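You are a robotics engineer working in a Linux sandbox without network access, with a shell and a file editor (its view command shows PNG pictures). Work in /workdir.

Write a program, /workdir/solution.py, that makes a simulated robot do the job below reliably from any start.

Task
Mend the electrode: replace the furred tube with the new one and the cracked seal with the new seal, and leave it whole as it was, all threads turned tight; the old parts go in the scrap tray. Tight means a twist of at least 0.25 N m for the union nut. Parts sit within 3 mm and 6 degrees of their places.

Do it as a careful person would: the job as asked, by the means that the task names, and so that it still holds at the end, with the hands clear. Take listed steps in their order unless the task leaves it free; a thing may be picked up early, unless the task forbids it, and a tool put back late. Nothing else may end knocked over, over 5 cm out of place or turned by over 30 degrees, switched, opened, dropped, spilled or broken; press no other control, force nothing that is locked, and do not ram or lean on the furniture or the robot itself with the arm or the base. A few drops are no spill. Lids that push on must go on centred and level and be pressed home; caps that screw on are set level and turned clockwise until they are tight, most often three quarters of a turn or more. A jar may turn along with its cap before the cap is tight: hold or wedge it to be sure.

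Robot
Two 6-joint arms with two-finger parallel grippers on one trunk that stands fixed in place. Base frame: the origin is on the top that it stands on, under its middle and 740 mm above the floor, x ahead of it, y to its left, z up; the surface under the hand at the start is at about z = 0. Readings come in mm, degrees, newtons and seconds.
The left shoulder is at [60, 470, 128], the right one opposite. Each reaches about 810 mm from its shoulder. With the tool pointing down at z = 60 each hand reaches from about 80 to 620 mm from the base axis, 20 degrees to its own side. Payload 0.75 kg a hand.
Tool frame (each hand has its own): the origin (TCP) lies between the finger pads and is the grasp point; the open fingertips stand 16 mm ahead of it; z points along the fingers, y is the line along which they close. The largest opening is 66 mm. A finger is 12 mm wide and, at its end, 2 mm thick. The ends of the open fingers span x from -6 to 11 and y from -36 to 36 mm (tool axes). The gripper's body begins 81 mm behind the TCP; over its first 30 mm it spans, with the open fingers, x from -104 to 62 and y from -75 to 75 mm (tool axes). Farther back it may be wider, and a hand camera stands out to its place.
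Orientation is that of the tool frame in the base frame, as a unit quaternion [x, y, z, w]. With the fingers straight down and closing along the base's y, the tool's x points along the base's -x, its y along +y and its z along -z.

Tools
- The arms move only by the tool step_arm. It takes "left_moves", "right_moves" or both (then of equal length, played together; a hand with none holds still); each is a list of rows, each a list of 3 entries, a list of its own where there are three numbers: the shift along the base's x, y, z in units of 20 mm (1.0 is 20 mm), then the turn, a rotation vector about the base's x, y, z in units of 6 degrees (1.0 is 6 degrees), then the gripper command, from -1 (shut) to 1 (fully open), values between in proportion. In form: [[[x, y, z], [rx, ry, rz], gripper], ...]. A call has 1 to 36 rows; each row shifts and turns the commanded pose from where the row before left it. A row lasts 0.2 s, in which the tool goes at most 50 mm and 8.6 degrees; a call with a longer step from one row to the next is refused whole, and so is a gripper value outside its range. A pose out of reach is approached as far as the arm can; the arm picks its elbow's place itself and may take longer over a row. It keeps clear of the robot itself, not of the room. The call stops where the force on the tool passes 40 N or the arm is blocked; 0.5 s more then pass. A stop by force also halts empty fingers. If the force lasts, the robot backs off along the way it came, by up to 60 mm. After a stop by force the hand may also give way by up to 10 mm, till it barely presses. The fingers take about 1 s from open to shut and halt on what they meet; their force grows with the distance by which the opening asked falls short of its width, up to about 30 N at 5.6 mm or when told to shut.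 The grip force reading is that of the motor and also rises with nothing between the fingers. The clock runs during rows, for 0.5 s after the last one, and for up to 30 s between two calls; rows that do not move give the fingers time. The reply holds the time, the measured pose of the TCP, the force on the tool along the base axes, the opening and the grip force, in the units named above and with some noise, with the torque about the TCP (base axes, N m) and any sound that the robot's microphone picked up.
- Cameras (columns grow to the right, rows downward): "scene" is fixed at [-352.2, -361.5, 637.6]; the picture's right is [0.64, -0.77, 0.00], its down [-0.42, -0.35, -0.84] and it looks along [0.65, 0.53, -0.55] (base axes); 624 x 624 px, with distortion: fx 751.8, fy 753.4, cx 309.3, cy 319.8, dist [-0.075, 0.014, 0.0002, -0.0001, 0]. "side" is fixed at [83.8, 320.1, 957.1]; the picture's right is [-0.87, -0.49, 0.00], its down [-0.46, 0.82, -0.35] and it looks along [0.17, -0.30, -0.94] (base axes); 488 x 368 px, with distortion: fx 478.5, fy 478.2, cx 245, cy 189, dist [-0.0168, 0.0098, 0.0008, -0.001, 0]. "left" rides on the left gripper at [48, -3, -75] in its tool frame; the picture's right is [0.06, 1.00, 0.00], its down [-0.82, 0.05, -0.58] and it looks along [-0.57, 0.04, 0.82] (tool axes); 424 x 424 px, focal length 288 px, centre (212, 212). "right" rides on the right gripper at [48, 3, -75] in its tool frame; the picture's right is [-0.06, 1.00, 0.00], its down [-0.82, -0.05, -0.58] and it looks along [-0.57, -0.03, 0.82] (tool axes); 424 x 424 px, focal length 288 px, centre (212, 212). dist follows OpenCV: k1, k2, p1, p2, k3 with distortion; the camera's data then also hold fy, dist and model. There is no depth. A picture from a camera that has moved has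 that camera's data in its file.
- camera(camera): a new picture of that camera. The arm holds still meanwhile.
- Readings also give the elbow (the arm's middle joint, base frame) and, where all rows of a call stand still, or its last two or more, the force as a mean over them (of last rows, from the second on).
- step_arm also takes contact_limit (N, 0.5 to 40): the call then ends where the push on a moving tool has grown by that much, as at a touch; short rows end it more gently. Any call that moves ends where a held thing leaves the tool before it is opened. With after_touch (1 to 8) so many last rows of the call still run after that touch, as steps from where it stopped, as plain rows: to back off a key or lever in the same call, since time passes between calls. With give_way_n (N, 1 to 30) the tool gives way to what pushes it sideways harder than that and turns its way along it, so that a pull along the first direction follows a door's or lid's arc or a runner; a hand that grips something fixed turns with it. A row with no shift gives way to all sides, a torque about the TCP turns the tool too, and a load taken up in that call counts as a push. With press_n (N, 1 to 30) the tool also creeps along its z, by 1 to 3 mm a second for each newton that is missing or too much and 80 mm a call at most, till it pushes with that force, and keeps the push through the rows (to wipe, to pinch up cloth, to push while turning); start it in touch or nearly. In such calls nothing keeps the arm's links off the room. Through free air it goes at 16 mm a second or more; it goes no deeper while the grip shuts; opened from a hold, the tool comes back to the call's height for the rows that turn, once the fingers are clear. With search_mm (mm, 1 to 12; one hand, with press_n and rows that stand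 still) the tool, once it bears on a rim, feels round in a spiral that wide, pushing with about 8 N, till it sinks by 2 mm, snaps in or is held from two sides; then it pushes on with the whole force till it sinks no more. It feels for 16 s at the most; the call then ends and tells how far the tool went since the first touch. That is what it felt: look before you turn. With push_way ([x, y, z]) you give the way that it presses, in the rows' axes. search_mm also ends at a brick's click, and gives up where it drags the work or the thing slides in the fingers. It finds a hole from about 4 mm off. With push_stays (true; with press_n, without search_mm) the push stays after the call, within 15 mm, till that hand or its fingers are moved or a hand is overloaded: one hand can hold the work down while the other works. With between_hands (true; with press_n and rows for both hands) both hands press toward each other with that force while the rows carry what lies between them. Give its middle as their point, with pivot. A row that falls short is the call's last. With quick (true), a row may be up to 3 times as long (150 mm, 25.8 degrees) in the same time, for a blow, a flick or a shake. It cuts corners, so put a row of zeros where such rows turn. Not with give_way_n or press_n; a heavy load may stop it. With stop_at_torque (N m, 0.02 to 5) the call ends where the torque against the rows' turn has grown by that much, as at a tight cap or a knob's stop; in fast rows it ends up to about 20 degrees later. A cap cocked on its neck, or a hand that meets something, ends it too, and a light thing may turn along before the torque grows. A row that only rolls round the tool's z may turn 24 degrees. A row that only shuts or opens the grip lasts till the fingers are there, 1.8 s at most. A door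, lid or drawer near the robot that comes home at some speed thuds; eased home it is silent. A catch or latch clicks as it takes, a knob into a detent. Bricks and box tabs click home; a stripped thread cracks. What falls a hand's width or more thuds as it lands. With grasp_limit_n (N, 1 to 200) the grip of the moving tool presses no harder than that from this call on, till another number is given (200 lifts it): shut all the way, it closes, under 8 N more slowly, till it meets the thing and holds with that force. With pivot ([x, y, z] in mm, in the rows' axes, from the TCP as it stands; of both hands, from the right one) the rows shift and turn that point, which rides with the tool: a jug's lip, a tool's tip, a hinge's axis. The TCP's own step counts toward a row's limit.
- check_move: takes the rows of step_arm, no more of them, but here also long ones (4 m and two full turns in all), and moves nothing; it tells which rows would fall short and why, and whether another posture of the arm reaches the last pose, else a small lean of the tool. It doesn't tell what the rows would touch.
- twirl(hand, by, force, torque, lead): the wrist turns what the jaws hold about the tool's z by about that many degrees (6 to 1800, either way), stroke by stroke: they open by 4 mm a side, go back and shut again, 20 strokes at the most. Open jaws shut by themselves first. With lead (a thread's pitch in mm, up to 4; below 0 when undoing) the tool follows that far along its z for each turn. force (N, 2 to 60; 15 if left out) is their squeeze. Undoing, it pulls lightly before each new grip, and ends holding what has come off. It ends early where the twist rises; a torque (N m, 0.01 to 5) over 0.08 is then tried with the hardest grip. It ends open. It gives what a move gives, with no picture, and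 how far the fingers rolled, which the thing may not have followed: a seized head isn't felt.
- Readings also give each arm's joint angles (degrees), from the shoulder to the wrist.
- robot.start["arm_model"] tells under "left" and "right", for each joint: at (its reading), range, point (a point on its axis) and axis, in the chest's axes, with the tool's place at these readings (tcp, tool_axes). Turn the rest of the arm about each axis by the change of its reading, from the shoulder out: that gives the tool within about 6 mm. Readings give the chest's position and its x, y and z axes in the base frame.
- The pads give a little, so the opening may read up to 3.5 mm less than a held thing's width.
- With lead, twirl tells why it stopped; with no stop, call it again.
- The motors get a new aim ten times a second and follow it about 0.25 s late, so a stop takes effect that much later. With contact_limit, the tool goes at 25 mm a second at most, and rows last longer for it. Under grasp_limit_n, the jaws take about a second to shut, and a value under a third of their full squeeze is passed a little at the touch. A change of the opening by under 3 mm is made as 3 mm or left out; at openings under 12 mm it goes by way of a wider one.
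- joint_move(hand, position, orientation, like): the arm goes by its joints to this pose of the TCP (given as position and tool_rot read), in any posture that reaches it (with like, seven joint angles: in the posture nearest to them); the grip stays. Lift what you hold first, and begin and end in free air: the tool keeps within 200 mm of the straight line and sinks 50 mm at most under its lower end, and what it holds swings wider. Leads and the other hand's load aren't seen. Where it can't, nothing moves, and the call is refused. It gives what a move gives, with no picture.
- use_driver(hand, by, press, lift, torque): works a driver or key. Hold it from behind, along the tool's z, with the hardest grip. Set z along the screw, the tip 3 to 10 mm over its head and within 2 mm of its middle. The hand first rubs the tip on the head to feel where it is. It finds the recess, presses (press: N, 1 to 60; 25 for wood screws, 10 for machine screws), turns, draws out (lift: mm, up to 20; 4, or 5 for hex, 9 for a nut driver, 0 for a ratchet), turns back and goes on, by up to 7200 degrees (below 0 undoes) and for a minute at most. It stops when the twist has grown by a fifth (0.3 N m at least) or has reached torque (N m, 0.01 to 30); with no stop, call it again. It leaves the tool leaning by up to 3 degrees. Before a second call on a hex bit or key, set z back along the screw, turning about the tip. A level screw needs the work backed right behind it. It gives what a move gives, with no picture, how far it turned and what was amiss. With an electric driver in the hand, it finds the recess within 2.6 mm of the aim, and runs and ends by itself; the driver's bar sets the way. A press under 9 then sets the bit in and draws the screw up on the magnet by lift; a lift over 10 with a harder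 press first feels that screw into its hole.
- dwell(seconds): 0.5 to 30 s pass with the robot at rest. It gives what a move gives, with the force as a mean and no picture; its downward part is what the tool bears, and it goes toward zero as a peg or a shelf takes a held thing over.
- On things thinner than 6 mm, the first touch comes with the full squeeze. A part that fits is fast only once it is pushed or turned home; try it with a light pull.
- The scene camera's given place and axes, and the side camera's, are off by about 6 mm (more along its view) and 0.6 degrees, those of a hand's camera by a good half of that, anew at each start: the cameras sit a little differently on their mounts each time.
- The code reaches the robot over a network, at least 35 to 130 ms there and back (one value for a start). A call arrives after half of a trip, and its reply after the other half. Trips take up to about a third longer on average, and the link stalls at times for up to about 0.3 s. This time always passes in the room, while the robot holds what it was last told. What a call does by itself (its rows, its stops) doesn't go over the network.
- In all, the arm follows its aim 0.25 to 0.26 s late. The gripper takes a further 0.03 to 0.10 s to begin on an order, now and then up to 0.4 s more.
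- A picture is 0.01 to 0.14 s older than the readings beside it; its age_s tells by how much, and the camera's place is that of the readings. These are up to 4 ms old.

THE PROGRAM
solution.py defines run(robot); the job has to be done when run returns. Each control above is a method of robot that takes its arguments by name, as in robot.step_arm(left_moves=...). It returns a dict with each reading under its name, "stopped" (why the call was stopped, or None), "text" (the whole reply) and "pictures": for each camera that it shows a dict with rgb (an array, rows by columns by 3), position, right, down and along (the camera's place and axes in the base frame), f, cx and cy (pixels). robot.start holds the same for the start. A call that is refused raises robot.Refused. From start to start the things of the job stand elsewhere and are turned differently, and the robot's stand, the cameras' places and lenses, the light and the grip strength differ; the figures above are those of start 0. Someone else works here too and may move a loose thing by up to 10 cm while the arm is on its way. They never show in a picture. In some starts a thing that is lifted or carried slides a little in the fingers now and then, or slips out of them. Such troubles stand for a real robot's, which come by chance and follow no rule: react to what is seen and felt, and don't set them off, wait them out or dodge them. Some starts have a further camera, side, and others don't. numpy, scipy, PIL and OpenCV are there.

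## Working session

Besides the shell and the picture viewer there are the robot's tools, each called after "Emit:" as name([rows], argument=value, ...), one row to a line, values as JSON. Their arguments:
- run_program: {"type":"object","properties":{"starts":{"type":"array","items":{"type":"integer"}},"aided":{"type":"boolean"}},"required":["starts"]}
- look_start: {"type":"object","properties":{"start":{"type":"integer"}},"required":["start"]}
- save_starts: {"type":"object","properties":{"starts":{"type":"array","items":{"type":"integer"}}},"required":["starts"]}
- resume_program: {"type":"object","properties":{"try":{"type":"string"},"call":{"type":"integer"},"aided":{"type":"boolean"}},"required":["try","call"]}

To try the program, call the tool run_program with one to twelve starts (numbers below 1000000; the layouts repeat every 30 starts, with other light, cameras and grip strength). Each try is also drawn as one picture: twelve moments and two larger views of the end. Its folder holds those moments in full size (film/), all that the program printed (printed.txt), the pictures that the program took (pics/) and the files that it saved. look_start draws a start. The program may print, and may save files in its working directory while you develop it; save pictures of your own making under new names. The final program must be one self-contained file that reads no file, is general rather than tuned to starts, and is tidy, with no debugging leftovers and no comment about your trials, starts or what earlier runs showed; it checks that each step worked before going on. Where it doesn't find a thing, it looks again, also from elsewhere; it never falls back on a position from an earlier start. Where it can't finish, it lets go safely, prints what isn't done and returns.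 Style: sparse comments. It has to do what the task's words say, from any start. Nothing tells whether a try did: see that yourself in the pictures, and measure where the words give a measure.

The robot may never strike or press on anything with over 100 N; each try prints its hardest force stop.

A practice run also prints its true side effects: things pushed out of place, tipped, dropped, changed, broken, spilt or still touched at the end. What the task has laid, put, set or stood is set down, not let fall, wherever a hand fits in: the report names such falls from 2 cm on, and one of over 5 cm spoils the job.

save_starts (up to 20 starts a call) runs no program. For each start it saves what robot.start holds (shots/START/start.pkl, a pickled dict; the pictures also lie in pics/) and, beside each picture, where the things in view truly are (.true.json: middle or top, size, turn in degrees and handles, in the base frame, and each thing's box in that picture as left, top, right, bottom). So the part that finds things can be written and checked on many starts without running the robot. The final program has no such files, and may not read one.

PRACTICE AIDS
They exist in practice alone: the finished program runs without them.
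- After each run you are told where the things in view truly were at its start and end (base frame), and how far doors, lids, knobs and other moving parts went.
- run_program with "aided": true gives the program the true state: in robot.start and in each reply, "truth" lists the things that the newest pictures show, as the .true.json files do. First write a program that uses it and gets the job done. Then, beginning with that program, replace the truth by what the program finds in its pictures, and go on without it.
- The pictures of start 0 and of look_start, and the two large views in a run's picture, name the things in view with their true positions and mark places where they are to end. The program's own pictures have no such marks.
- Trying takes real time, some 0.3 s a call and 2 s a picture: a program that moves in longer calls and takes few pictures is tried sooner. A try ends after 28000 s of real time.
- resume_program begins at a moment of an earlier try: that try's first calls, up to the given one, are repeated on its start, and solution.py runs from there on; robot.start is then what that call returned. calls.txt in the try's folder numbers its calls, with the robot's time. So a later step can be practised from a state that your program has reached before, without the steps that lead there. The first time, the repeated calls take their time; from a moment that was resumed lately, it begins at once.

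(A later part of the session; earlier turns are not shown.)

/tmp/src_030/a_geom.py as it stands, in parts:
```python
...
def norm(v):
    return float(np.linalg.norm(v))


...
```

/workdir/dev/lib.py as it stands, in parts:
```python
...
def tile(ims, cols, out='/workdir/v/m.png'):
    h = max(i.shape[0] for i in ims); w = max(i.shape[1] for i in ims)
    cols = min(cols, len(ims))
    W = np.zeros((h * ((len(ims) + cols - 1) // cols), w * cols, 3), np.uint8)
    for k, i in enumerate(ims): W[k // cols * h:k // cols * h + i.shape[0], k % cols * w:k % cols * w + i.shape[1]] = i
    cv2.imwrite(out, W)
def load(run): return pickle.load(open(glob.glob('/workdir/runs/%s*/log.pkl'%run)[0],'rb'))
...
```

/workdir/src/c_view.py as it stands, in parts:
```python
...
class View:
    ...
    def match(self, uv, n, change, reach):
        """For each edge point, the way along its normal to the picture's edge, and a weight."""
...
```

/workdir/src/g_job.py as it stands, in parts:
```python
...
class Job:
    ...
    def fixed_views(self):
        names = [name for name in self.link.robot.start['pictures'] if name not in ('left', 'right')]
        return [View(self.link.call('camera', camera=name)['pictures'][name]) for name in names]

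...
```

```bash
cd /workdir; ls runs/034_start161/pics | sed -n 1,60p | tr '\n' ' '; cat dev/dbg.py dev/lib.py; cat src/c_view.py src/d_model.py
```

```text
000_left.json 000_left.png 000_right.json 000_right.png 000_scene.json 000_scene.png 000_side.json 000_side.png 002_left.json 002_left.png 004_right.json 004_right.png 005_scene.json 005_scene.png 006_side.json 006_side.png 009_left.json 009_left.png 013_left.json 013_left.png 016_left.json 016_left.png 019_left.json 019_left.png 021_left.json 021_left.png 071_left.json 071_left.png 076_left.json 076_left.png 079_left.json 079_left.png 081_left.json 081_left.png 095_left.json 095_left.png 097_left.json 097_left.png 099_left.json 099_left.png 112_left.json 112_left.png 117_right.json 117_right.png 119_right.json 119_right.png 121_right.json 121_right.png 132_right.json 132_right.png 135_right.json 135_right.png 146_right.json 146_right.png 150_right.json 150_right.png 152_right.json 152_right.png 163_right.json 163_right.png import pickle as _pk, os as _os, traceback as _tb
LOG=[]; NOTES=[]
_call=Link.call
def _logged(self,name,**kw):
    r=_call(self,name,**kw)
    d=dict(r); LOG.append((name,kw,d))
    if r.get('stopped'): note('STOP',name,r['stopped'])
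    return r
Link.call=_logged
def note(*a):
    NOTES.append('%d '%len(LOG)+' '.join(str(np.round(x,2).tolist()) if isinstance(x,(np.ndarray,float,np.floating)) else str(x) for x in a))
def extra(r): return [l for l in r['text'].split('\n') if not l.startswith(('left_','right_','chest','clock','left joints','right joints'))]
def truth(r,*names):
    return ['%s %s t%s'%(t['name'].split()[-1] if 'new' not in t['name'] else t['name'],t['centre'],t.get('tilt')) for t in r.get('truth',[]) if 'centre' in t and any(n in t['name'] for n in names)]
def draw(view, solids, others=(), scale=2, crop=(0,0,424,300)):
    P,n,ch=view.edges(solids,others)
    im=cv2.resize((255*(view.rgb/255.)**0.75).astype(np.uint8),None,fx=scale,fy=scale,interpolation=cv2.INTER_CUBIC)
    if len(P):
        uv=view.pixels(P); sh,w=view.match(uv,n,ch,2)
        for p,s_,w_ in zip((uv+0.5)*scale-0.5,sh,w):
            cv2.circle(im,(int(p[0]*16),int(p[1]*16)),14,(255,255,0) if w_>0.3 and abs(s_)<1 else (255,0,255),-1,cv2.LINE_AA,4)
    if crop: im=im[crop[1]*scale:crop[3]*scale,crop[0]*scale:crop[2]*scale]
    return np.ascontiguousarray(im[...,::-1])
_fs=View.fit_solids
DRAW=True
def _fit_solids(self,T,solids,others,*a,**k):
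    r=_fs(self,T,solids,others,*a,**k)
    if DRAW:
        _fit_solids.n+=1
        im=draw(self,placed(solids,r[0]),others,crop=(0,0,424,300) if self.rgb.shape[0]==424 else None)
        cv2.putText(im,'%d %.2f %d'%(len(LOG),r[1],r[2]),(5,30),0,0.9,(0,255,255),2)
        cv2.imwrite('fit_%04d_%03d.jpg'%(len(LOG),_fit_solids.n),im)
    return r
_fit_solids.n=0
View.fit_solids=_fit_solids
def wrapped(f):
    def run(robot):
        try: f(robot)
        except Exception: note(_tb.format_exc()); print(_tb.format_exc()[-160:])
        finally:
            _pk.dump([('start',{},robot.start)]+LOG,open('log.pkl','wb')); open('notes.txt','w').write('\n'.join(NOTES)+'\n')
    return run
import glob,pickle,sys,os
for _f in sorted(glob.glob('/workdir/src/*.py')): exec(compile(open(_f).read(),_f,'exec'))
exec(open('/workdir/dev/dbg.py').read())
View.fit_solids=_fs
def tile(ims, cols, out='/workdir/v/m.png'):
    h = max(i.shape[0] for i in ims); w = max(i.shape[1] for i in ims)
    cols = min(cols, len(ims))
    W = np.zeros((h * ((len(ims) + cols - 1) // cols), w * cols, 3), np.uint8)
    for k, i in enumerate(ims): W[k // cols * h:k // cols * h + i.shape[0], k % cols * w:k % cols * w + i.shape[1]] = i
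    cv2.imwrite(out, W)
def load(run): return pickle.load(open(glob.glob('/workdir/runs/%s*/log.pkl'%run)[0],'rb'))
def fmask(v):
    m=np.zeros((424,424),np.uint8)
    cv2.fillPoly(m,[np.array([(0,190),(135,130),(140,190),(65,424),(0,424)]),np.array([(424,175),(285,130),(280,195),(360,424),(424,424)])],1)
    v.blind=m>0
def scatter(x,y,c=None,title='',size=(480,400)):
    im=np.full((size[1],size[0],3),255,np.uint8)
    (x0,x1),(y0,y1)=np.percentile(x,[0.5,99.5]),np.percentile(y,[0.5,99.5])
    c=np.zeros(len(x)) if c is None else (c-c.min())/(np.ptp(c)+1e-9)
    col=cv2.applyColorMap((c*255).astype(np.uint8)[:,None],cv2.COLORMAP_JET)[:,0]
    px=lambda a,b:(int(30+(a-x0)/(x1-x0)*(size[0]-40)),int(size[1]-25-(b-y0)/(y1-y0)*(size[1]-50)))
    cv2.line(im,px(0,y0),px(0,y1),(0,0,0)); cv2.line(im,px(x0,0),px(x1,0),(0,0,0))
    for a,b,k in zip(x,y,col): cv2.circle(im,px(a,b),1,k.tolist(),-1)
    cv2.putText(im,'%s x %.2f..%.2f y %.2f..%.2f'%(title,x0,x1,y0,y1),(5,15),0,0.5,(0,0,0))
    return im
# ---------------------------------------------------------------- fitting solids to a picture

# Hue counts for more than brightness, which shading changes.
HUE = 2.2 * np.eye(3) - 1.2 / 3
# Weights on the logarithms of red, green and blue that set a colour off from the table.
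TINTS = {BLUE: (0, -3, 3), RED: (1, -0.5, -0.5), BLACK: (0.3, -0.9, -0.7), GREEN: (0, 2, -2)}


class View:
    def __init__(self, picture):
        rgb = np.ascontiguousarray(picture['rgb'])
        self.K = np.array([[picture['f'], 0, picture['cx'] - 0.5],
                           [0, picture.get('fy', picture['f']), picture['cy'] - 0.5], [0, 0, 1]])
        if 'dist' in picture:
            rgb = cv2.undistort(rgb, self.K, np.array(picture['dist'], float))
        self.rgb = rgb
        self.img = cv2.GaussianBlur(rgb.astype(np.float32), (0, 0), 0.6)
        axes = np.array([picture['right'], picture['down'], picture['along']]).T
        self.T = pose(picture['position'], Rot.from_matrix(axes).as_rotvec(degrees=True))
        self.blind = np.zeros(rgb.shape[:2], bool)

    def greenness(self):
        red, green, blue = cv2.split(self.img)
        return np.maximum(green - np.maximum(red, blue), -10) / 50

    def showing(self, solids):
        """The view in which these solids stand out best: for green ones, all else takes the table's colour."""
        if solids[0].colour != GREEN:
            return self
        view = copy.copy(self)
        view.img = (self.greenness()[..., None] * np.subtract(GREEN, TABLE)[:3] + TABLE[:3]).astype(np.float32)
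        return view

    def pixels(self, P):
        q = P @ self.K.T
        return q[..., :2] / np.maximum(q[..., 2:], 1e-3)

    def rays(self, uv):
        return unit(np.c_[uv, np.ones(len(uv))] @ np.linalg.inv(self.K).T)

    def normals(self, P, tangents):
        return unit(self.pixels(P + 0.1 * tangents) - self.pixels(P))[:, ::-1] * [1, -1]

    def shows(self, P):
        uv = self.pixels(P)
        ok = (P[:, 2] > 10) & (uv > 3).all(1) & (uv < np.array(self.blind.shape[::-1]) - 4).all(1)
        ok[ok] = ~self.blind[uv[ok, 1].astype(int), uv[ok, 0].astype(int)]
        return ok

    def sample(self, uv):
        uv = uv.astype(np.float32)
        return cv2.remap(self.img, uv[..., 0], uv[..., 1], cv2.INTER_LINEAR, borderMode=cv2.BORDER_REPLICATE)

    def edges(self, solids, others=(), step=2.5):
        """Visible edge points of solids in the camera's frame, their image normals and expected contrast."""
        parts = [s.outline(step) for s in solids if s.edges]
        P, tangents = np.vstack([p for p, _ in parts]), np.vstack([t for _, t in parts])
        keep = self.shows(P)
        P, uv, n = P[keep], self.pixels(P[keep]), self.normals(P[keep], tangents[keep])
        everything = list(solids) + list(others)
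        across = np.vstack([uv + k * n for k in (-1.6, -0.3, 0.3, 1.6, 0)])
        depth, colour, which = cast(everything, self.rays(across))
        depth, which = depth.reshape(5, -1), which.reshape(5, -1)
        tone = np.log(colour.reshape(5, -1, 3) + 15) @ HUE
        change = tone[2] - tone[1]
        size = np.linalg.norm(change, axis=1)
        ok = (depth[4] > np.linalg.norm(P, axis=1) - 1.5) & (size > 0.15)
        ok &= np.linalg.norm(tone[3] - tone[0] - change, axis=1) < 0.75 * size
        ok &= np.array([s.colour != UNKNOWN for s in everything] + [True])[which].all(0)
        return P[ok], n[ok], unit(change[ok])

    def response(self, uv, n, change, reach):
        s = np.arange(-reach - 1, reach + 1.01, 0.5)
        profile = self.sample(uv[:, None] + s[None, :, None] * n[:, None])
        level = cv2.blur(profile, (9, 1))[:, 2:-2] + 15
        rise = ((profile[:, 4:] - profile[:, :-4]) / level) @ HUE
        along = np.einsum('nsc,nc->ns', rise, change)
        slope = np.einsum('nsc,nc->ns', profile[:, 3:-1] - profile[:, 1:-3], change @ HUE / level.mean(1))
        return s[2:-2], along * np.clip(along / (np.linalg.norm(rise, axis=2) + 1e-6), 0, 1), slope

    def match(self, uv, n, change, reach):
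        """For each edge point, the way along its normal to the picture's edge, and a weight."""
        s, strength, slope = self.response(uv, n, change, reach)
        peak = np.zeros_like(strength)
        top = (slope[:, 1:-1] >= slope[:, :-2]) & (slope[:, 1:-1] > slope[:, 2:])
        peak[:, 1:-1] = top * np.tanh(strength[:, 1:-1] / 0.35) * np.exp(-0.5 * (s[1:-1] / reach) ** 2)
        i, k = np.arange(len(uv)), np.clip(peak.argmax(1), 1, len(s) - 2)
        a, b, c = slope[i, k - 1], slope[i, k], slope[i, k + 1]
        shift = s[k] + 0.25 * np.clip((c - a) / np.maximum(2 * b - a - c, 1e-6), -1, 1)
        return shift, (peak[i, k] > 0.1) * np.clip(strength[i, k] / 0.2, 0, 1)

    def slide(self, P, n, change, reach):
        """Turn about the camera that best lays the edge points on the picture's edges."""
        uv = self.pixels(P)
        s, strength, _ = self.response(uv, n, change, int(reach * 1.5) + 10)
        strength = cv2.dilate(np.tanh(np.maximum(strength, 0) / 0.3), np.ones((1, 5)))
        strength -= cv2.blur(strength, (31, 1))
        grid = np.arange(-reach, reach + 1, 2.0)
        shifts = np.stack(np.meshgrid(grid, grid), -1).reshape(-1, 2)
        index = np.clip(np.rint((shifts @ n.T - s[0]) * 2).astype(int), 0, len(s) - 1)
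        best = shifts[strength[np.arange(len(uv)), index].mean(1).argmax()]
        return pose(rv=np.degrees(np.cross(*self.rays(uv.mean(0) + np.array([[0, 0], best])))))

    def fit(self, T, edges_at, sigma, frame=None, reach=0):
        """Refines the pose T (camera frame) of a thing whose edges are edges_at(T).

        sigma tells how far it may shift and turn along the axes of frame (the camera's if left out).
        Returns the pose, the share of edge points that lie on edges of the picture, and their number.
        """
        first, frame = T, np.eye(4) if frame is None else frame
        stiffness = np.diag(np.array(sigma, float) ** -2)
        for r in (reach, reach // 2) if reach > 8 else ():
            P, n, change = edges_at(T)
            if len(P) >= 10:
                T = self.slide(P, n, change, r) @ T
        for r in (7, 5, 4, 3, 2.5, 2):
            P, n, change = edges_at(T)
            if len(P) < 10:
                return first, 0.0, 0
            shift, weight = self.match(self.pixels(P), n, change, r)
            goal, local = self.pixels(P) + shift[:, None] * n, apply(inv(T), P)
            for _ in range(3):
                P = apply(T, local)
                uv = self.pixels(P)
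                error = ((goal - uv) * n).sum(1)
                g = np.c_[n * self.K[0, 0], -((uv - self.K[:2, 2]) * n).sum(1)] / P[:, 2:] @ frame[:3, :3]
                J = np.c_[g, np.radians(np.cross(apply(inv(frame), P), g))]
                w = weight / (1 + (error / (0.2 * r)) ** 2)
                off = gap(np.eye(4), inv(frame) @ T @ inv(first) @ frame)
                x = np.linalg.solve(J.T @ (J * w[:, None]) + stiffness, J.T @ (w * error) - stiffness @ off)
                T = frame @ pose(x[:3], x[3:]) @ inv(frame) @ T
        good = np.minimum(1.5 * weight, 1) * (np.abs(error) < 1)
        return T, float(good.mean()), float(good.sum())

    def fit_solids(self, T, solids, others, sigma, frame=None, reach=0, step=2.5):
        return self.fit(T, lambda X: self.edges(placed(solids, X), others, step), sigma, frame, reach)

    def tones(self, colour, places):
        """How much of this colour the picture shows at these places; nan where it does not see them."""
        P = apply(inv(self.T), places)
        tone = np.log(self.sample(self.pixels(P)) + 15) @ TINTS[colour]
        return np.where(self.shows(P.reshape(-1, 3)).reshape(tone.shape), tone, np.nan).astype(np.float32)

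    def footprints(self, slab, middle, radius, count=3):
        """The likeliest poses, within radius of middle, of a box that stands on the table."""
        cell, half = 3.0, (slab.a, slab.b)
        n = int((radius + max(half)) / cell)
        x, y = np.meshgrid(*[np.arange(-n, n + 1, dtype=np.float32) * cell] * 2)
        maps = [self.tones(slab.colour, np.dstack([x + middle[0], y + middle[1], 0 * x + z])) for z in (0, slab.h)]
        peaks = []
        for yaw in range(0, 180, 4):
            frame, turn = pose((*middle[:2], 0), (0, 0, yaw)), cv2.getRotationMatrix2D((n, n), yaw, 1)
            foot, top = (cv2.warpAffine(m, turn, m.shape, borderValue=np.nan) for m in maps)
            eye, score = apply(inv(frame), self.T[:3, 3]), 0
            for k, side in itertools.product((0, 1), (-1, 1)):
                tone = np.where(side * (eye[k] - (x, y)[k]) > 0, foot, top)
                edge = np.roll(tone, side, 1 - k) - np.roll(tone, -side, 1 - k)
                edge = np.tanh(np.maximum(np.nan_to_num(edge), 0) / 0.3)
                edge = cv2.blur(edge, (1, int(1.8 * half[1] / cell)) if k == 0 else (int(1.8 * half[0] / cell), 1))
                score = score + np.sqrt(np.abs(np.roll(edge, -side * round(half[k] / cell), 1 - k)))
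            score *= np.hypot(x, y) < radius
            for _ in range(count):
                i, j = np.unravel_index(score.argmax(), score.shape)
                peaks.append((score[i, j], frame @ pose((x[i, j], y[i, j], 0))))
                score[max(i - 5, 0):i + 6, max(j - 5, 0):j + 6] = 0
        best = []
        for _, T in sorted(peaks, key=lambda p: -p[0]):
            if len(best) < count and all(norm(T[:3, 3] - B[:3, 3]) > 15 for B in best):
                best.append(T)
        return best

    def ring(self, solids, middle, radius):
        """How plainly a green ring shows within radius of middle, and where its foot is if it lies at that height."""
        x, y = np.meshgrid(*[np.arange(-radius, radius + 1, 2.0)] * 2)
        places = np.dstack([x + middle[0], y + middle[1], 0 * x + middle[2]])
        off = np.abs(2 * np.hypot(*np.mgrid[-15:16, -15:16]) - (solids[0].a + solids[0].b) / 2)
        kernel = (off < 3) / (off < 3).sum() - (off > 9) / (off > 9).sum()
        tones = self.showing(solids).tones(GREEN, places + solids[0].h * UP)
        score = cv2.filter2D(np.clip(np.nan_to_num(tones), 0, 1), -1, kernel)
        return float(score.max()), places[np.unravel_index(score.argmax(), score.shape)]

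    def on_level(self, T, z):
        """The upright pose at height z (base frame) that looks like the pose T (camera frame)."""
        W, eye = self.T @ T, self.T[:3, 3]
        return pose(eye + (W[:3, 3] - eye) * (z - eye[2]) / (W[2, 3] - eye[2]), (0, 0, bearing(W[:3, 0])))

    def search(self, solids, middle, radius, others=()):
        """How well the solids, of which the first is a box on the table, fit at best, and where."""
        best = -1.0, None
        for place, flip in itertools.product(self.footprints(solids[0], middle, radius), (0, 180)):
            T = inv(self.T) @ place @ pose(rv=(0, 0, flip)) @ inv(solids[0].T)
            T, share, count = self.fit_solids(T, solids, others, (8, 8, 4, 1, 1, 6), frame=T)
            best = max(best, (share * count / (count + 15), self.on_level(T, 0)), key=lambda b: b[0])
        return best


# ---------------------------------------------------------------- the things of the job

def holder_solids():
    solids = [box(0, 0, 68, 96, 0, 25.6, BLUE), box(0, 0, 40, 40, 0, 29.5, ORANGE),
              tube(39.5, 0, 29.5, 72, COPPER), tube(36.2, 20.5, 72, 82, PINK), tube(24.5, 20.5, 82, 85, PINK),
              tube(20.8, 0, 72, 80, BORE, edges=False)]
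    solids += [tube(9.5, 0, 25.6, 30.2, SCREW, x, y) for x in (24, -24) for y in (38, -38)]
    for turn, colour in ((-90, AZURE), (90, RED)):
        nipple = [tube(9.7, 0, 34, 40.5, colour), tube(10, 0, 19, 34, UNKNOWN, edges=False)]
        solids += placed(nipple, pose((0, 0, 48.4), (turn, 0, 0)))
    return solids


def plate_solids(middle, length, socket, rails):
    solids = [box(0, middle, 51.8, length, 0, 5.8, BLACK), tube(19.8, 10, 5.8, 25.3, BLACK, y=socket)]
    solids += [box(0, rails + y, 33.7, 6, 5.8, 14, BLACK) for y in (8, -8)]
    return solids + [tube(6.8, 0, 5.8, 9, SCREW, -19 * k, middle + k * (length / 2 - 6.9)) for k in (1, -1)]


HOLDER = holder_solids()
STAND = plate_solids(-28, 111.8, 0, -50)
REST = plate_solids(-42, 139.8, -44, -84) + [tube(31.7, 22, 5.8, 25.3, BLACK)]
NUT = [tube(47, 0, 8, 36, UNKNOWN, edges=False), tube(46.5, 0, 36, 41, GOLD, edges=False),
       tube(44.2, 0, 42.1, 45.3, IVORY), tube(29.3, 21.4, 45.3, 69.5, IVORY)]
SHANK = [tube(20, 0, 0, 92, COPPER, edges=False), Solid('ball', pose((0, 0, 97)), 9.7, 0, 0, COPPER)]
HEAD = NUT + SHANK
OLD_TUBE = [tube(9, 0, 0, 85, UNKNOWN, edges=False)]
OLD_SEAL = [tube(35, 25, 0, 6, RUBBER)]
NEW_TUBE = [tube(8.4, 0, 0, 18, BRASS, edges=False), tube(9.1, 5.5, 18, 84, WHITE), tube(7.8, 5.5, 84, 85, WHITE)]
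TRAY = [box(0, 0, 110, 150, 0, 25, RED)]
NEW_SEAL = [tube(34.7, 25.7, 0.6, 5.4, GREEN)]
```

```bash
cd /workdir; cat > dev/t_h161.py <<'EOF'
from lib import *
log=load('034_start161')
ims=[]
for c in (152,164,166,169,173,175,186,189,194):
    rgb=log[c][2]['pictures']['right']['rgb']
    im=cv2.resize(np.ascontiguousarray(rgb[40:260,110:310,::-1]),None,fx=2,fy=2,interpolation=cv2.INTER_CUBIC)
    cv2.putText(im,str(c),(5,25),0,0.8,(0,255,255),2)
    ims.append(im)
tile(ims,5)
EOF
cd dev; python t_h161.py
```

```text
(no output)
```

View /workdir/v/m.png

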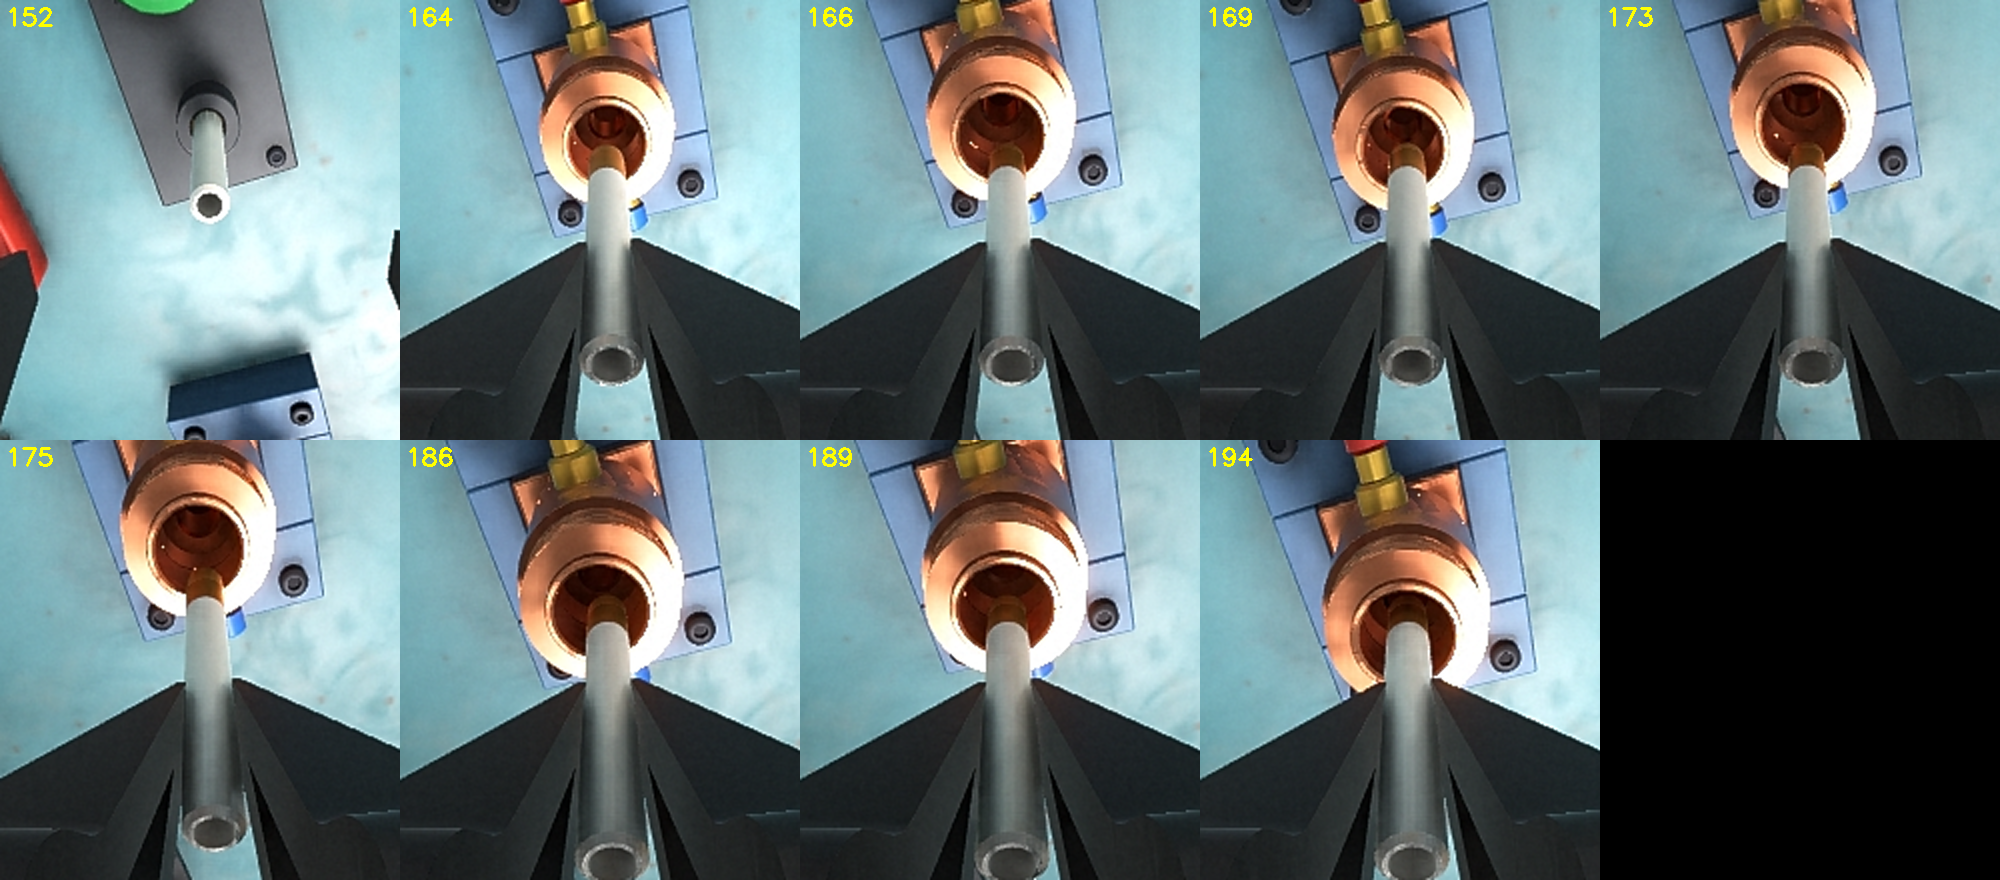

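```bash
cd /workdir; cat > dev/t_heldstat.py <<'EOF'
import glob,re,numpy as np,collections
S=collections.defaultdict(list)
for f in sorted(glob.glob('/workdir/runs/0[23]*_start*/notes.txt')):
    if int(f.split('/')[-2][:3])<24: continue
    step=None
    for l in open(f):
        m=re.match(r'\d+ ===== (\w+)',l)
        if m: step=m.group(1)
        m=re.match(r'(\d+) held (\d+) ([\d.]+) (\[.*\])',l)
        if m: S[step].append((f.split('/')[-2],int(m.group(1)),int(m.group(2)),float(m.group(3)),np.array(eval(m.group(4)))))
for step,rows in S.items():
    print(step,len(rows))
    for lo,hi in ((0,.45),(.45,.6),(.6,.7),(.7,.8),(.8,.85),(.85,1.01)):
        r=[x for x in rows if lo<=x[3]<hi]
        if r:
            g=np.array([x[4] for x in r]); d=np.linalg.norm(g[:,:3],axis=1)
            print('  ',lo,hi,len(r),'runs',len({x[0] for x in r}),'shift med %.2f p90 %.2f max %.2f'%(np.median(d),np.percentile(d,90),d.max()), sorted({x[0] for x in r if np.linalg.norm(x[4][:3])>3})[:12])
EOF
python dev/t_heldstat.py
```

```text
park_head 361
   0.7 0.8 5 runs 5 shift med 0.98 p90 1.58 max 1.58 []
   0.8 0.85 21 runs 17 shift med 1.02 p90 2.53 max 3.60 ['028_start108']
   0.85 1.01 335 runs 115 shift med 0.13 p90 1.96 max 28.56 ['024_start37', '024_start44', '025_start44', '026_start74', '026_start78', '026_start80', '028_start101', '028_start104', '031_start134', '031_start138', '032_start138', '033_start134']
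fit_tube 583
   0 0.45 2 runs 1 shift med 0.68 p90 0.70 max 0.70 []
   0.45 0.6 15 runs 6 shift med 3.15 p90 8.56 max 8.88 ['024_start40', '032_start144', '034_start161']
   0.6 0.7 17 runs 13 shift med 1.10 p90 4.69 max 8.20 ['032_start144', '034_start161']
   0.7 0.8 84 runs 46 shift med 0.35 p90 1.67 max 7.64 ['024_start40', '026_start74', '026_start82', '032_start144']
   0.8 0.85 120 runs 65 shift med 0.19 p90 0.78 max 1.76 []
   0.85 1.01 345 runs 105 shift med 0.20 p90 1.31 max 4.27 ['030_start122', '033_start152']
fit_seal 539
   0.6 0.7 1 runs 1 shift med 0.99 p90 0.99 max 0.99 []
   0.7 0.8 21 runs 17 shift med 1.30 p90 2.85 max 3.33 ['030_start129']
   0.8 0.85 56 runs 42 shift med 0.73 p90 1.89 max 4.35 ['024_start36']
   0.85 1.01 461 runs 101 shift med 0.27 p90 1.36 max 8.14 ['025_start54', '026_start80', '029_start120', '029_start121', '030_start122', '031_start135', '031_start140', '031_start142', '032_start149', '032_start150']
return_head 488
   0.7 0.8 28 runs 8 shift med 0.33 p90 3.38 max 10.24 ['027_start83', '031_start140']
   0.8 0.85 74 runs 24 shift med 0.21 p90 1.76 max 7.34 ['027_start80', '031_start140']
   0.85 1.01 386 runs 84 shift med 0.11 p90 1.22 max 3.89 ['027_start86']
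trial 86
   0.7 0.8 12 runs 2 shift med 0.44 p90 1.08 max 1.90 []
   0.8 0.85 18 runs 4 shift med 0.46 p90 1.09 max 1.61 []
   0.85 1.01 56 runs 5 shift med 0.33 p90 0.87 max 1.37 []
```

```bash
cd /workdir; ls runs/034_start161/fit_0164* | head -30 | tr '\n' ' '; python - <<'EOF'
import glob,cv2,numpy as np
fs=sorted(glob.glob('/workdir/runs/034_start161/fit_0164*'))[:20]
ims=[cv2.imread(f)[150:520,330:520] for f in fs]
top=[cv2.imread(f)[:40,:190] for f in fs]
ims=[np.vstack([t,i]) for t,i in zip(top,ims)]
cv2.imwrite('/workdir/v/m.png',np.vstack([np.hstack(ims[:10]),np.hstack(ims[10:20])]))
EOF
```

```text
runs/034_start161/fit_0164_194.jpg runs/034_start161/fit_0164_195.jpg runs/034_start161/fit_0164_196.jpg runs/034_start161/fit_0164_197.jpg runs/034_start161/fit_0164_198.jpg runs/034_start161/fit_0164_199.jpg runs/034_start161/fit_0164_200.jpg runs/034_start161/fit_0164_201.jpg runs/034_start161/fit_0164_202.jpg runs/034_start161/fit_0164_203.jpg runs/034_start161/fit_0164_204.jpg runs/034_start161/fit_0164_205.jpg runs/034_start161/fit_0164_206.jpg runs/034_start161/fit_0164_207.jpg runs/034_start161/fit_0164_208.jpg runs/034_start161/fit_0164_209.jpg runs/034_start161/fit_0164_210.jpg runs/034_start161/fit_0164_211.jpg runs/034_start161/fit_0164_212.jpg runs/034_start161/fit_0164_213.jpg runs/034_start161/fit_0164_214.jpg runs/034_start161/fit_0164_215.jpg 
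```

View /workdir/v/m.png

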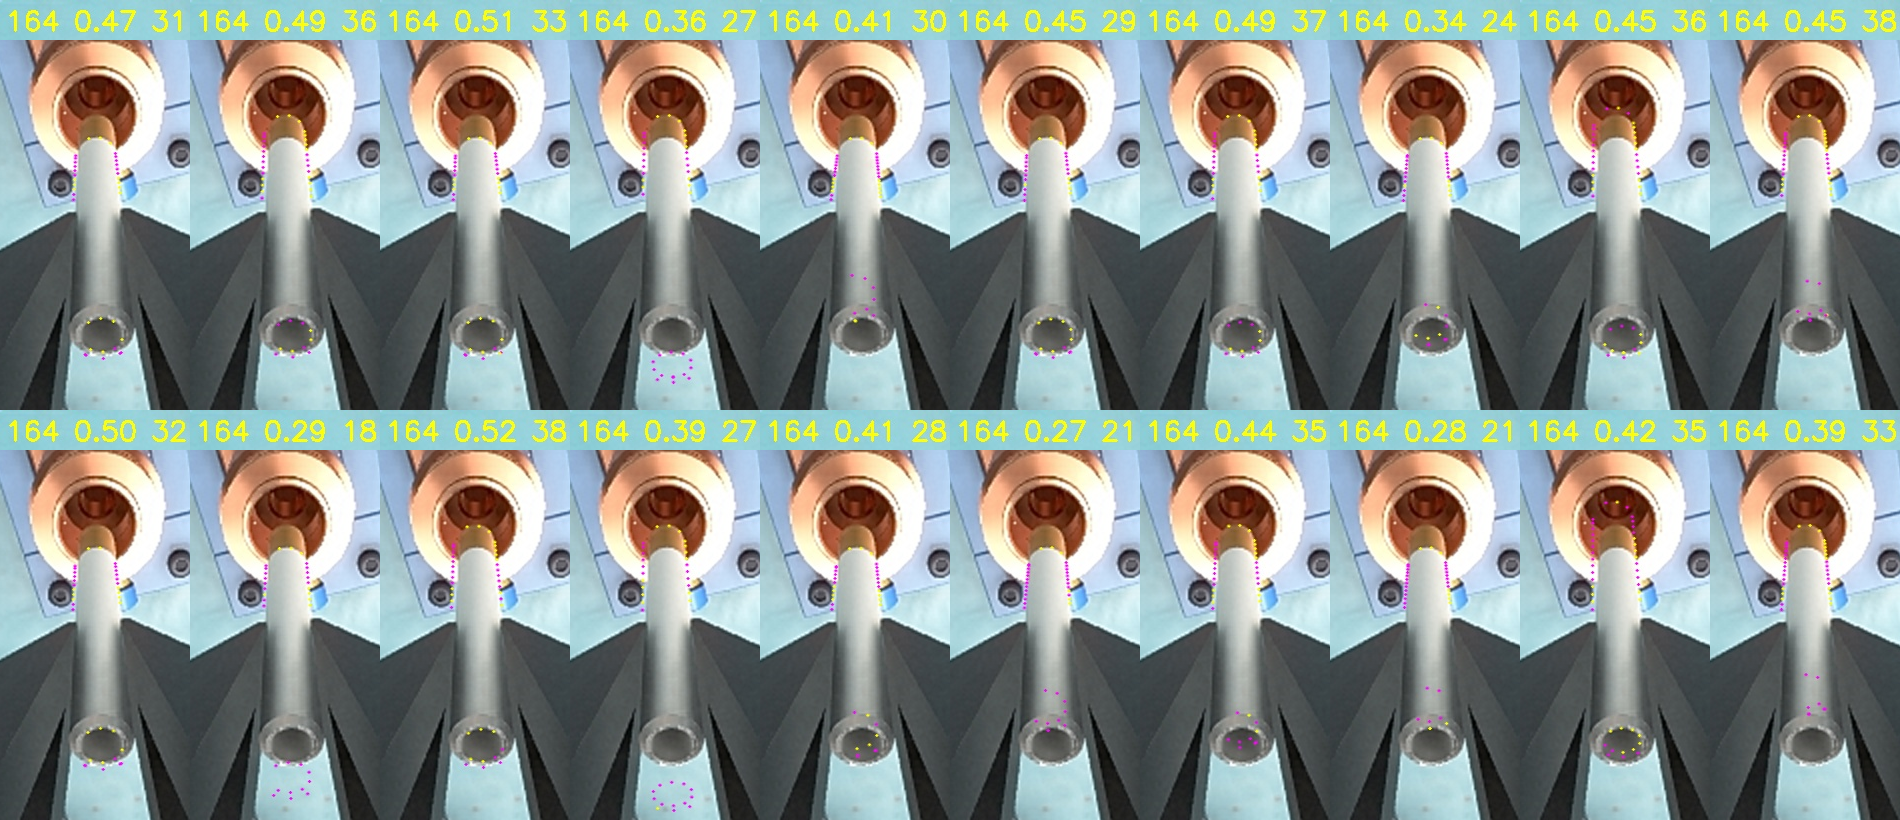

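```bash
cd /workdir; cat src/a_geom.py src/b_solid.py
```

```text
"""Mends a spot-welding electrode: swaps its cooling tube and its seal, and closes it again."""
import contextlib
import copy
import itertools

import cv2
import numpy as np
from scipy.spatial.transform import Rotation as Rot


class Trouble(Exception):
    """A step did not work."""


# ---------------------------------------------------------------- poses (mm, degrees)

UP = np.array([0.0, 0.0, 1.0])


def pose(p=(0, 0, 0), rv=(0, 0, 0)):
    T = np.eye(4)
    T[:3, :3] = Rot.from_rotvec(np.array(rv, float), degrees=True).as_matrix()
    T[:3, 3] = p
    return T


def inv(T):
    M = np.eye(4)
    M[:3, :3] = T[:3, :3].T
    M[:3, 3] = -T[:3, :3].T @ T[:3, 3]
    return M


def apply(T, P):
    return np.asarray(P, float) @ T[:3, :3].T + T[:3, 3]


def rotvec(T):
    return Rot.from_matrix(T[:3, :3]).as_rotvec(degrees=True)


def unit(v):
    return v / (np.linalg.norm(v, axis=-1, keepdims=True) + 1e-12)


def norm(v):
    return float(np.linalg.norm(v))


def gap(A, B):
    """Shift and turn that lead from pose A to pose B."""
    return np.r_[B[:3, 3] - A[:3, 3], rotvec(B @ inv(A))]


def moved(T, step):
    M = pose(rv=step[3:]) @ T
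    M[:3, 3] = T[:3, 3] + step[:3]
    return M


def raised(T, dz):
    return pose((0, 0, dz)) @ T


def tool_pose(p, heading, tilt=0.0):
    """Fingers down, leaning by tilt toward the heading, which is also the way the camera looks."""
    return pose(p, (0, 0, heading)) @ pose(rv=(0, 180 - tilt, 0))


def standing(foot, heading, axis=UP):
    """The pose of a round thing with its foot here and its z along the axis."""
    turn = np.cross(UP, axis)
    return pose(foot, unit(turn) * np.degrees(np.arctan2(norm(turn), axis[2]))) @ pose(rv=(0, 0, heading))


def toward(heading):
    return np.array([np.cos(np.radians(heading)), np.sin(np.radians(heading)), 0])


def bearing(v):
    return float(np.degrees(np.arctan2(v[1], v[0])))


def wrap(angle):
    return (angle + 180) % 360 - 180


def lean(T):
    return float(np.degrees(np.arccos(np.clip(T[2, 2], -1, 1))))


# ---------------------------------------------------------------- solids

# Colours of upward faces, and how bright the sides are beside them.
TABLE, BLUE, BLACK, SCREW = (58, 88, 95, 1), (61, 89, 116, 0.68), (45, 52, 57, 0.62), (26, 29, 34, 0.9)
COPPER, BRASS, GOLD = (85, 62, 50, 1), (110, 85, 35, 1), (150, 125, 50, 1)
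IVORY, WHITE, GREEN = (135, 135, 122, 0.94), (150, 152, 150, 1), (65, 160, 92, 1)
RED, AZURE, ORANGE = (150, 55, 50, 1), (55, 95, 160, 1), (140, 110, 95, 0.75)
PINK, BORE, RUBBER, UNKNOWN = (140, 105, 85, 1), (50, 25, 15, 1), (45, 48, 48, 0.8), (0, 0, 0, 0)


class Solid:
    """A box (half sizes a, b), a tube (radii a, b) or a ball (radius a); edges tells whether to look for its outline."""

    def __init__(self, kind, T, a, b, h, colour, edges=True):
        self.kind, self.T, self.a, self.b, self.h, self.colour, self.edges = kind, T, a, b, h, colour, edges

    def hit(self, rays):
        """Distance along each ray from the origin, and the shade of the face met."""
        o, d = -self.T[:3, 3] @ self.T[:3, :3], rays @ self.T[:3, :3]
        d = np.where(np.abs(d) < 1e-9, 1e-9, d)
        if self.kind == 'ball':
            mid = -d @ o
            q = mid * mid - o @ o + self.a ** 2
            return np.where((q > 0) & (mid > 0), mid - np.sqrt(np.abs(q)), np.inf), np.ones(len(d))

        def span(r):
            flat = (d[:, :2] ** 2).sum(1)
            mid = -(d[:, :2] @ o[:2]) / flat
            q = mid * mid - (o[:2] @ o[:2] - r * r) / flat
            half = np.where(q > 0, np.sqrt(np.abs(q)), -1e6)
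            return mid - half, mid + half

        z0, z1 = np.sort([-o[2] / d[:, 2], (self.h - o[2]) / d[:, 2]], axis=0)
        if self.kind == 'box':
            half = np.array([self.a, self.b])
            near, far = np.sort([(-half - o[:2]) / d[:, :2], (half - o[:2]) / d[:, :2]], axis=0)
            s0, s1 = near.max(1), far.min(1)
        else:
            s0, s1 = span(self.a)
        t, shade = np.maximum(z0, s0), np.where(z0 > s0, 1.0, self.colour[3])
        if self.kind == 'tube' and self.b:
            i0, i1 = span(self.b)
            hole = (t > i0) & (t < i1)
            t, shade = np.where(hole, i1, t), np.where(hole & (self.colour != GREEN), 0.35, shade)
        return np.where((t < np.minimum(z1, s1)) & (t > 0), t, np.inf), shade

    def beside(self, P):
        """How far the points lie outside the solid's ground plan, and their heights over its foot."""
        p = apply(inv(self.T), P)
        if self.kind == 'box':
            return np.linalg.norm(np.maximum(np.abs(p[:, :2]) - (self.a, self.b), 0), axis=1), p[:, 2]
        return np.maximum(np.hypot(p[:, 0], p[:, 1]) - self.a, 0), p[:, 2]

    def low(self):
        return self.T[2, 3] + self.h < 20

    def distance(self, P):
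        across, z = self.beside(P)
        return float(np.hypot(across, np.maximum(np.abs(z - self.h / 2) - self.h / 2, 0)).min())

    def outline(self, step):
        """Points on the edges and on the silhouette seen from the origin, with their tangents."""
        o = -self.T[:3, 3] @ self.T[:3, :3]
        a, b, h = self.a, self.b, self.h
        points, tangents = [], []

        def line(p, q):
            p, q = np.array(p, float), np.array(q, float)
            n = max(int(round(norm(q - p), 1) / step), 1)
            points.append(p + np.outer((np.arange(n) + 0.5) / n, q - p))
            tangents.append(np.tile(unit(q - p), (n, 1)))

        def circle(centre, r, u=(1, 0, 0), v=(0, 1, 0)):
            n = max(int(2 * np.pi * round(r, 1) / step), 10)
            w = np.arange(n)[:, None] * 2 * np.pi / n
            points.append(centre + r * (np.cos(w) * u + np.sin(w) * v))
            tangents.append(np.cos(w) * v - np.sin(w) * u)

        if self.kind == 'box':
            corners = [(a, b), (-a, b), (-a, -b), (a, -b)]
            for p, q in zip(corners, corners[1:] + corners[:1]):
                line((*p, 0), (*q, 0))
                line((*p, h), (*q, h))
                line((*p, 0), (*p, h))
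        elif self.kind == 'ball':
            k, u = a * a / (o @ o), unit(np.cross(o, [0.1, 0.9, 0.3]))
            circle(o * k, a * np.sqrt(abs(1 - k)), u, np.cross(unit(o), u))
        else:
            for r, z in itertools.product((a, b) if b else (a,), (0, h)):
                circle(UP * z, r)
            far = norm(o[:2])
            for side in (1, -1) if far > a else ():
                w = np.arctan2(o[1], o[0]) + side * np.arccos(a / far)
                line((a * np.cos(w), a * np.sin(w), 0), (a * np.cos(w), a * np.sin(w), h))
        return apply(self.T, np.vstack(points)), np.vstack(tangents) @ self.T[:3, :3].T


def box(x, y, sx, sy, z0, z1, colour, edges=True):
    return Solid('box', pose((x, y, z0)), sx / 2, sy / 2, z1 - z0, colour, edges)


def tube(outer, bore, z0, z1, colour, x=0, y=0, edges=True):
    return Solid('tube', pose((x, y, z0)), outer / 2, bore / 2, z1 - z0, colour, edges)


def placed(solids, T):
    return [Solid(s.kind, T @ s.T, s.a, s.b, s.h, s.colour, s.edges) for s in solids]


def hiding(solids, T, margin=1.0):
    return [Solid(s.kind, T @ s.T, s.a + margin, s.b + margin if s.kind == 'box' else 0, s.h, UNKNOWN, False)
            for s in solids]


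def headway(solids, P):
    """How far the points can sink before one meets the table or a low solid."""
    ways = [P[:, 2]]
    for solid in solids:
        across, z = solid.beside(P)
        ways.append((z - solid.h)[(across == 0) & solid.low()])
    return float(np.concatenate(ways).min())


def cast(solids, rays):
    depth, which = np.full(len(rays), np.inf), np.full(len(rays), -1)
    colour = np.tile(np.array(TABLE[:3], float), (len(rays), 1))
    for i, solid in enumerate(solids):
        t, shade = solid.hit(rays)
        near = t < depth
        depth[near], which[near], colour[near] = t[near], i, np.outer(shade[near], solid.colour[:3])
    return depth, colour, which
```

```bash
cd /workdir; for r in 024_start40 026_start74 026_start82 032_start144 030_start122 033_start152; do echo == $r; awk '/===== fit_tube/,/===== fit_seal/' runs/$r/notes.txt | grep -E "held|sight holder|AGAIN|SEARCH|RETRY" | sed -E 's/sight holder . [0-9.]+ [0-9.]+ \[[^]]*\]/   foot/' | cut -c1-100 | paste - - | head -9; done
```

```text
== 024_start40
133 held 20 0.62 [-0.31, -0.2, -2.36, 0.03, -1.95, -0.0]	133    foot [0.13, -1.58, 108.17] tube[160, 149, 147] t2
135 held 8 0.74 [-2.8, 0.29, 4.55, -0.36, -4.59, 0.01]	135    foot [0.66, -2.56, 89.74] tube[160, 150, 133] t1
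137 held 20 0.59 [4.19, -0.45, 7.82, 0.7, 6.33, 0.04]	137    foot [-1.96, 4.04, 86.51] tube[161, 149, 137] t4
139 held 3 0.76 [-5.13, 0.46, -3.24, -0.56, -5.29, 0.02]	139    foot [2.5, -5.82, 97.24] tube[161, 148, 145] t1
141 held 1 0.74 [0.55, -0.0, -2.01, -0.18, -0.23, -0.0]	141    foot [-0.46, 0.75, 72.27] tube[161, 151, 118] t4
146 held 1 0.85 [0.26, 0.05, -1.25, -0.12, -0.23, -0.0]	146    foot [-0.06, 0.02, 70.85] tube[161, 150, 115] t4
159    foot  tube[160, 150, 83] t0 seal[140, -62, 17] t0 nut[250, 382, 31] t0	
== 026_start74
151 held 1 0.99 [-0.26, 0.05, -0.79, -0.03, -0.4, 0.0]	151    foot [-0.06, 0.18, 100.01] tube[260, 0, 142] t0
153 held 1 0.99 [-0.0, -0.02, -0.3, 0.01, -0.26, -0.0]	153    foot [-0.33, 1.17, 94.73] tube[260, 1, 136] t0
154 held 1 0.98 [0.02, 0.02, -0.11, -0.01, -0.03, 0.0]	154    foot [-0.27, 0.78, 94.4] tube[260, 0, 136] t0
156 held 1 0.97 [-0.01, 0.0, -0.22, -0.0, -0.11, 0.0]	156    foot [0.37, 1.6, 67.51] tube[261, 2, 109] t0
159 held 1 0.95 [0.05, -0.02, 0.14, 0.01, 0.14, -0.0]	159    foot [0.34, -0.14, 70.42] tube[261, 0, 112] t1
165 SEARCH [4.65, 8.81, 52.51] ['the right tool went since the first touch: [2.3, 3.8, -6.5]'] tube[	167 held 12 0.75 [1.95, 0.36, -6.3, -0.37, 2.71, -0.01]
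167    foot [-2.09, -7.54, 63.93] tube[260, -5, 106] t3	178 held 1 0.96 [-1.87, -0.25, -0.34, 0.21, -1.93, -0.0]
178    foot [-0.68, -0.51, 68.77] tube[260, -2, 111] t2	194    foot  tube[260, 0, 83] t0 seal[242, -209, 17] t0 nut[350, 232, 31] t0
== 026_start82
177 held 1 0.93 [0.05, 0.09, 0.03, -0.14, -0.19, 0.0]	177    foot [0.47, 1.13, 102.06] tube[261, 101, 143] t1
179 held 1 0.94 [0.03, -0.02, -0.04, 0.03, -0.02, -0.0]	179    foot [0.0, -2.07, 97.57] tube[260, 98, 138] t0
181 held 1 0.92 [-0.01, 0.01, 0.1, 0.0, 0.04, 0.0]	181    foot [0.72, -1.04, 93.66] tube[260, 99, 135] t0
183 held 1 0.88 [0.0, 0.03, -0.5, -0.04, -0.25, 0.0]	183    foot [-0.91, 0.57, 70.88] tube[259, 100, 112] t0
185 held 1 0.89 [0.02, -0.07, -0.29, 0.07, -0.14, -0.0]	185    foot [-0.12, -0.08, 70.7] tube[260, 99, 111] t0
191 STOP step_arm stopped in row 3 (left hand): it sank and bears again, or is held from two sides; 	191 SEARCH [6.08, -9.65, 46.93] ['the left tool went since the first touch: [5.0, -3.9, -12.8]', 'st
193 held 1 0.79 [6.62, -0.44, -2.21, 0.27, 5.09, -0.01]	193    foot [-2.84, 2.84, 78.04] tube[259, 100, 121] t8
200 held 1 0.79 [0.3, 0.07, -0.08, 0.01, 0.72, 0.0]	200    foot [-0.67, 0.1, 71.51] tube[260, 99, 115] t4
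230    foot  tube[260, 100, 83] t0 seal[240, -112, 17] t0 nut[350, 332, 31] t0	
== 032_start144
167 held 20 0.5 [5.41, 0.24, 6.98, -0.31, 6.1, -0.01]	167    foot [-1.2, -4.42, 93.23] tube[159, 1, 141] t1
169 held 20 0.72 [-7.43, 0.09, -1.79, -0.11, -9.55, 0.01]	169    foot [1.48, 8.69, 92.81] tube[159, 2, 139] t5
172 held 20 0.47 [7.53, 0.08, 0.09, -0.0, 9.02, 0.0]	172    foot [-2.09, -7.11, 93.5] tube[159, 0, 140] t3
176 held 20 0.66 [-8.09, -0.16, 1.32, 0.14, -9.49, -0.01]	176    foot [1.0, 7.82, 93.38] tube[159, 1, 141] t4
180 held 20 0.52 [4.99, 0.1, 6.44, -0.02, 6.09, -0.0]	180    foot [-1.39, -6.12, 85.74] tube[159, -1, 140] t3
182 held 20 0.53 [0.01, 0.02, 0.33, -0.06, 0.12, -0.0]	182    foot [-0.11, -0.39, 68.42] tube[159, 1, 123] t1
183 held 20 0.54 [0.01, -0.04, 0.13, 0.06, 0.08, -0.0]	183    foot [0.04, -0.51, 68.04] tube[159, 0, 123] t1
198    foot  tube[159, 0, 83] t0 seal[140, -212, 17] t0 nut[250, 232, 31] t0	
== 030_start122
158 held 1 0.88 [1.11, 0.03, -4.12, -0.06, -1.2, 0.0]	158    foot [-3.4, 1.51, 109.12] tube[306, 153, 150] t1
160 held 20 0.85 [-0.02, -0.14, -0.73, 0.11, -0.48, -0.0]	160    foot [0.44, 0.08, 93.76] tube[310, 150, 134] t0
161 held 1 0.85 [-0.0, 0.05, 0.14, -0.05, 0.08, 0.0]	161    foot [0.35, 0.18, 93.48] tube[310, 150, 134] t0
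163 held 20 0.8 [0.06, -0.01, -0.08, 0.03, -0.06, 0.0]	163    foot [-0.41, 0.51, 70.08] tube[310, 150, 110] t0
164 held 20 0.8 [-0.07, 0.05, -0.3, -0.09, -0.23, 0.0]	164    foot [-0.37, 0.53, 69.54] tube[310, 150, 110] t1
181    foot  tube[310, 151, 83] t0 seal[290, -60, 17] t0 nut[400, 381, 31] t0	
== 033_start152
169 held 1 0.94 [1.41, -0.52, -3.41, 0.58, -0.99, -0.02]	169    foot [-4.65, 3.18, 106.92] tube[304, 155, 148] t2
171 held 1 0.91 [-0.03, 0.03, -0.46, -0.1, -0.33, 0.0]	171    foot [-0.16, 0.29, 92.65] tube[309, 151, 134] t1
172 held 1 0.91 [0.02, -0.01, -0.21, -0.02, -0.11, 0.0]	172    foot [0.02, -0.01, 92.1] tube[309, 151, 134] t1
174 held 20 0.84 [0.05, -0.02, -0.13, -0.01, -0.05, -0.0]	174    foot [0.27, 0.24, 70.57] tube[310, 150, 112] t1
175 held 20 0.83 [-0.02, -0.01, 0.0, 0.02, -0.02, -0.0]	175    foot [0.16, 0.36, 70.09] tube[310, 151, 111] t1
194    foot  tube[310, 150, 83] t0 seal[290, -60, 17] t0 nut[398, 381, 31] t0	
```

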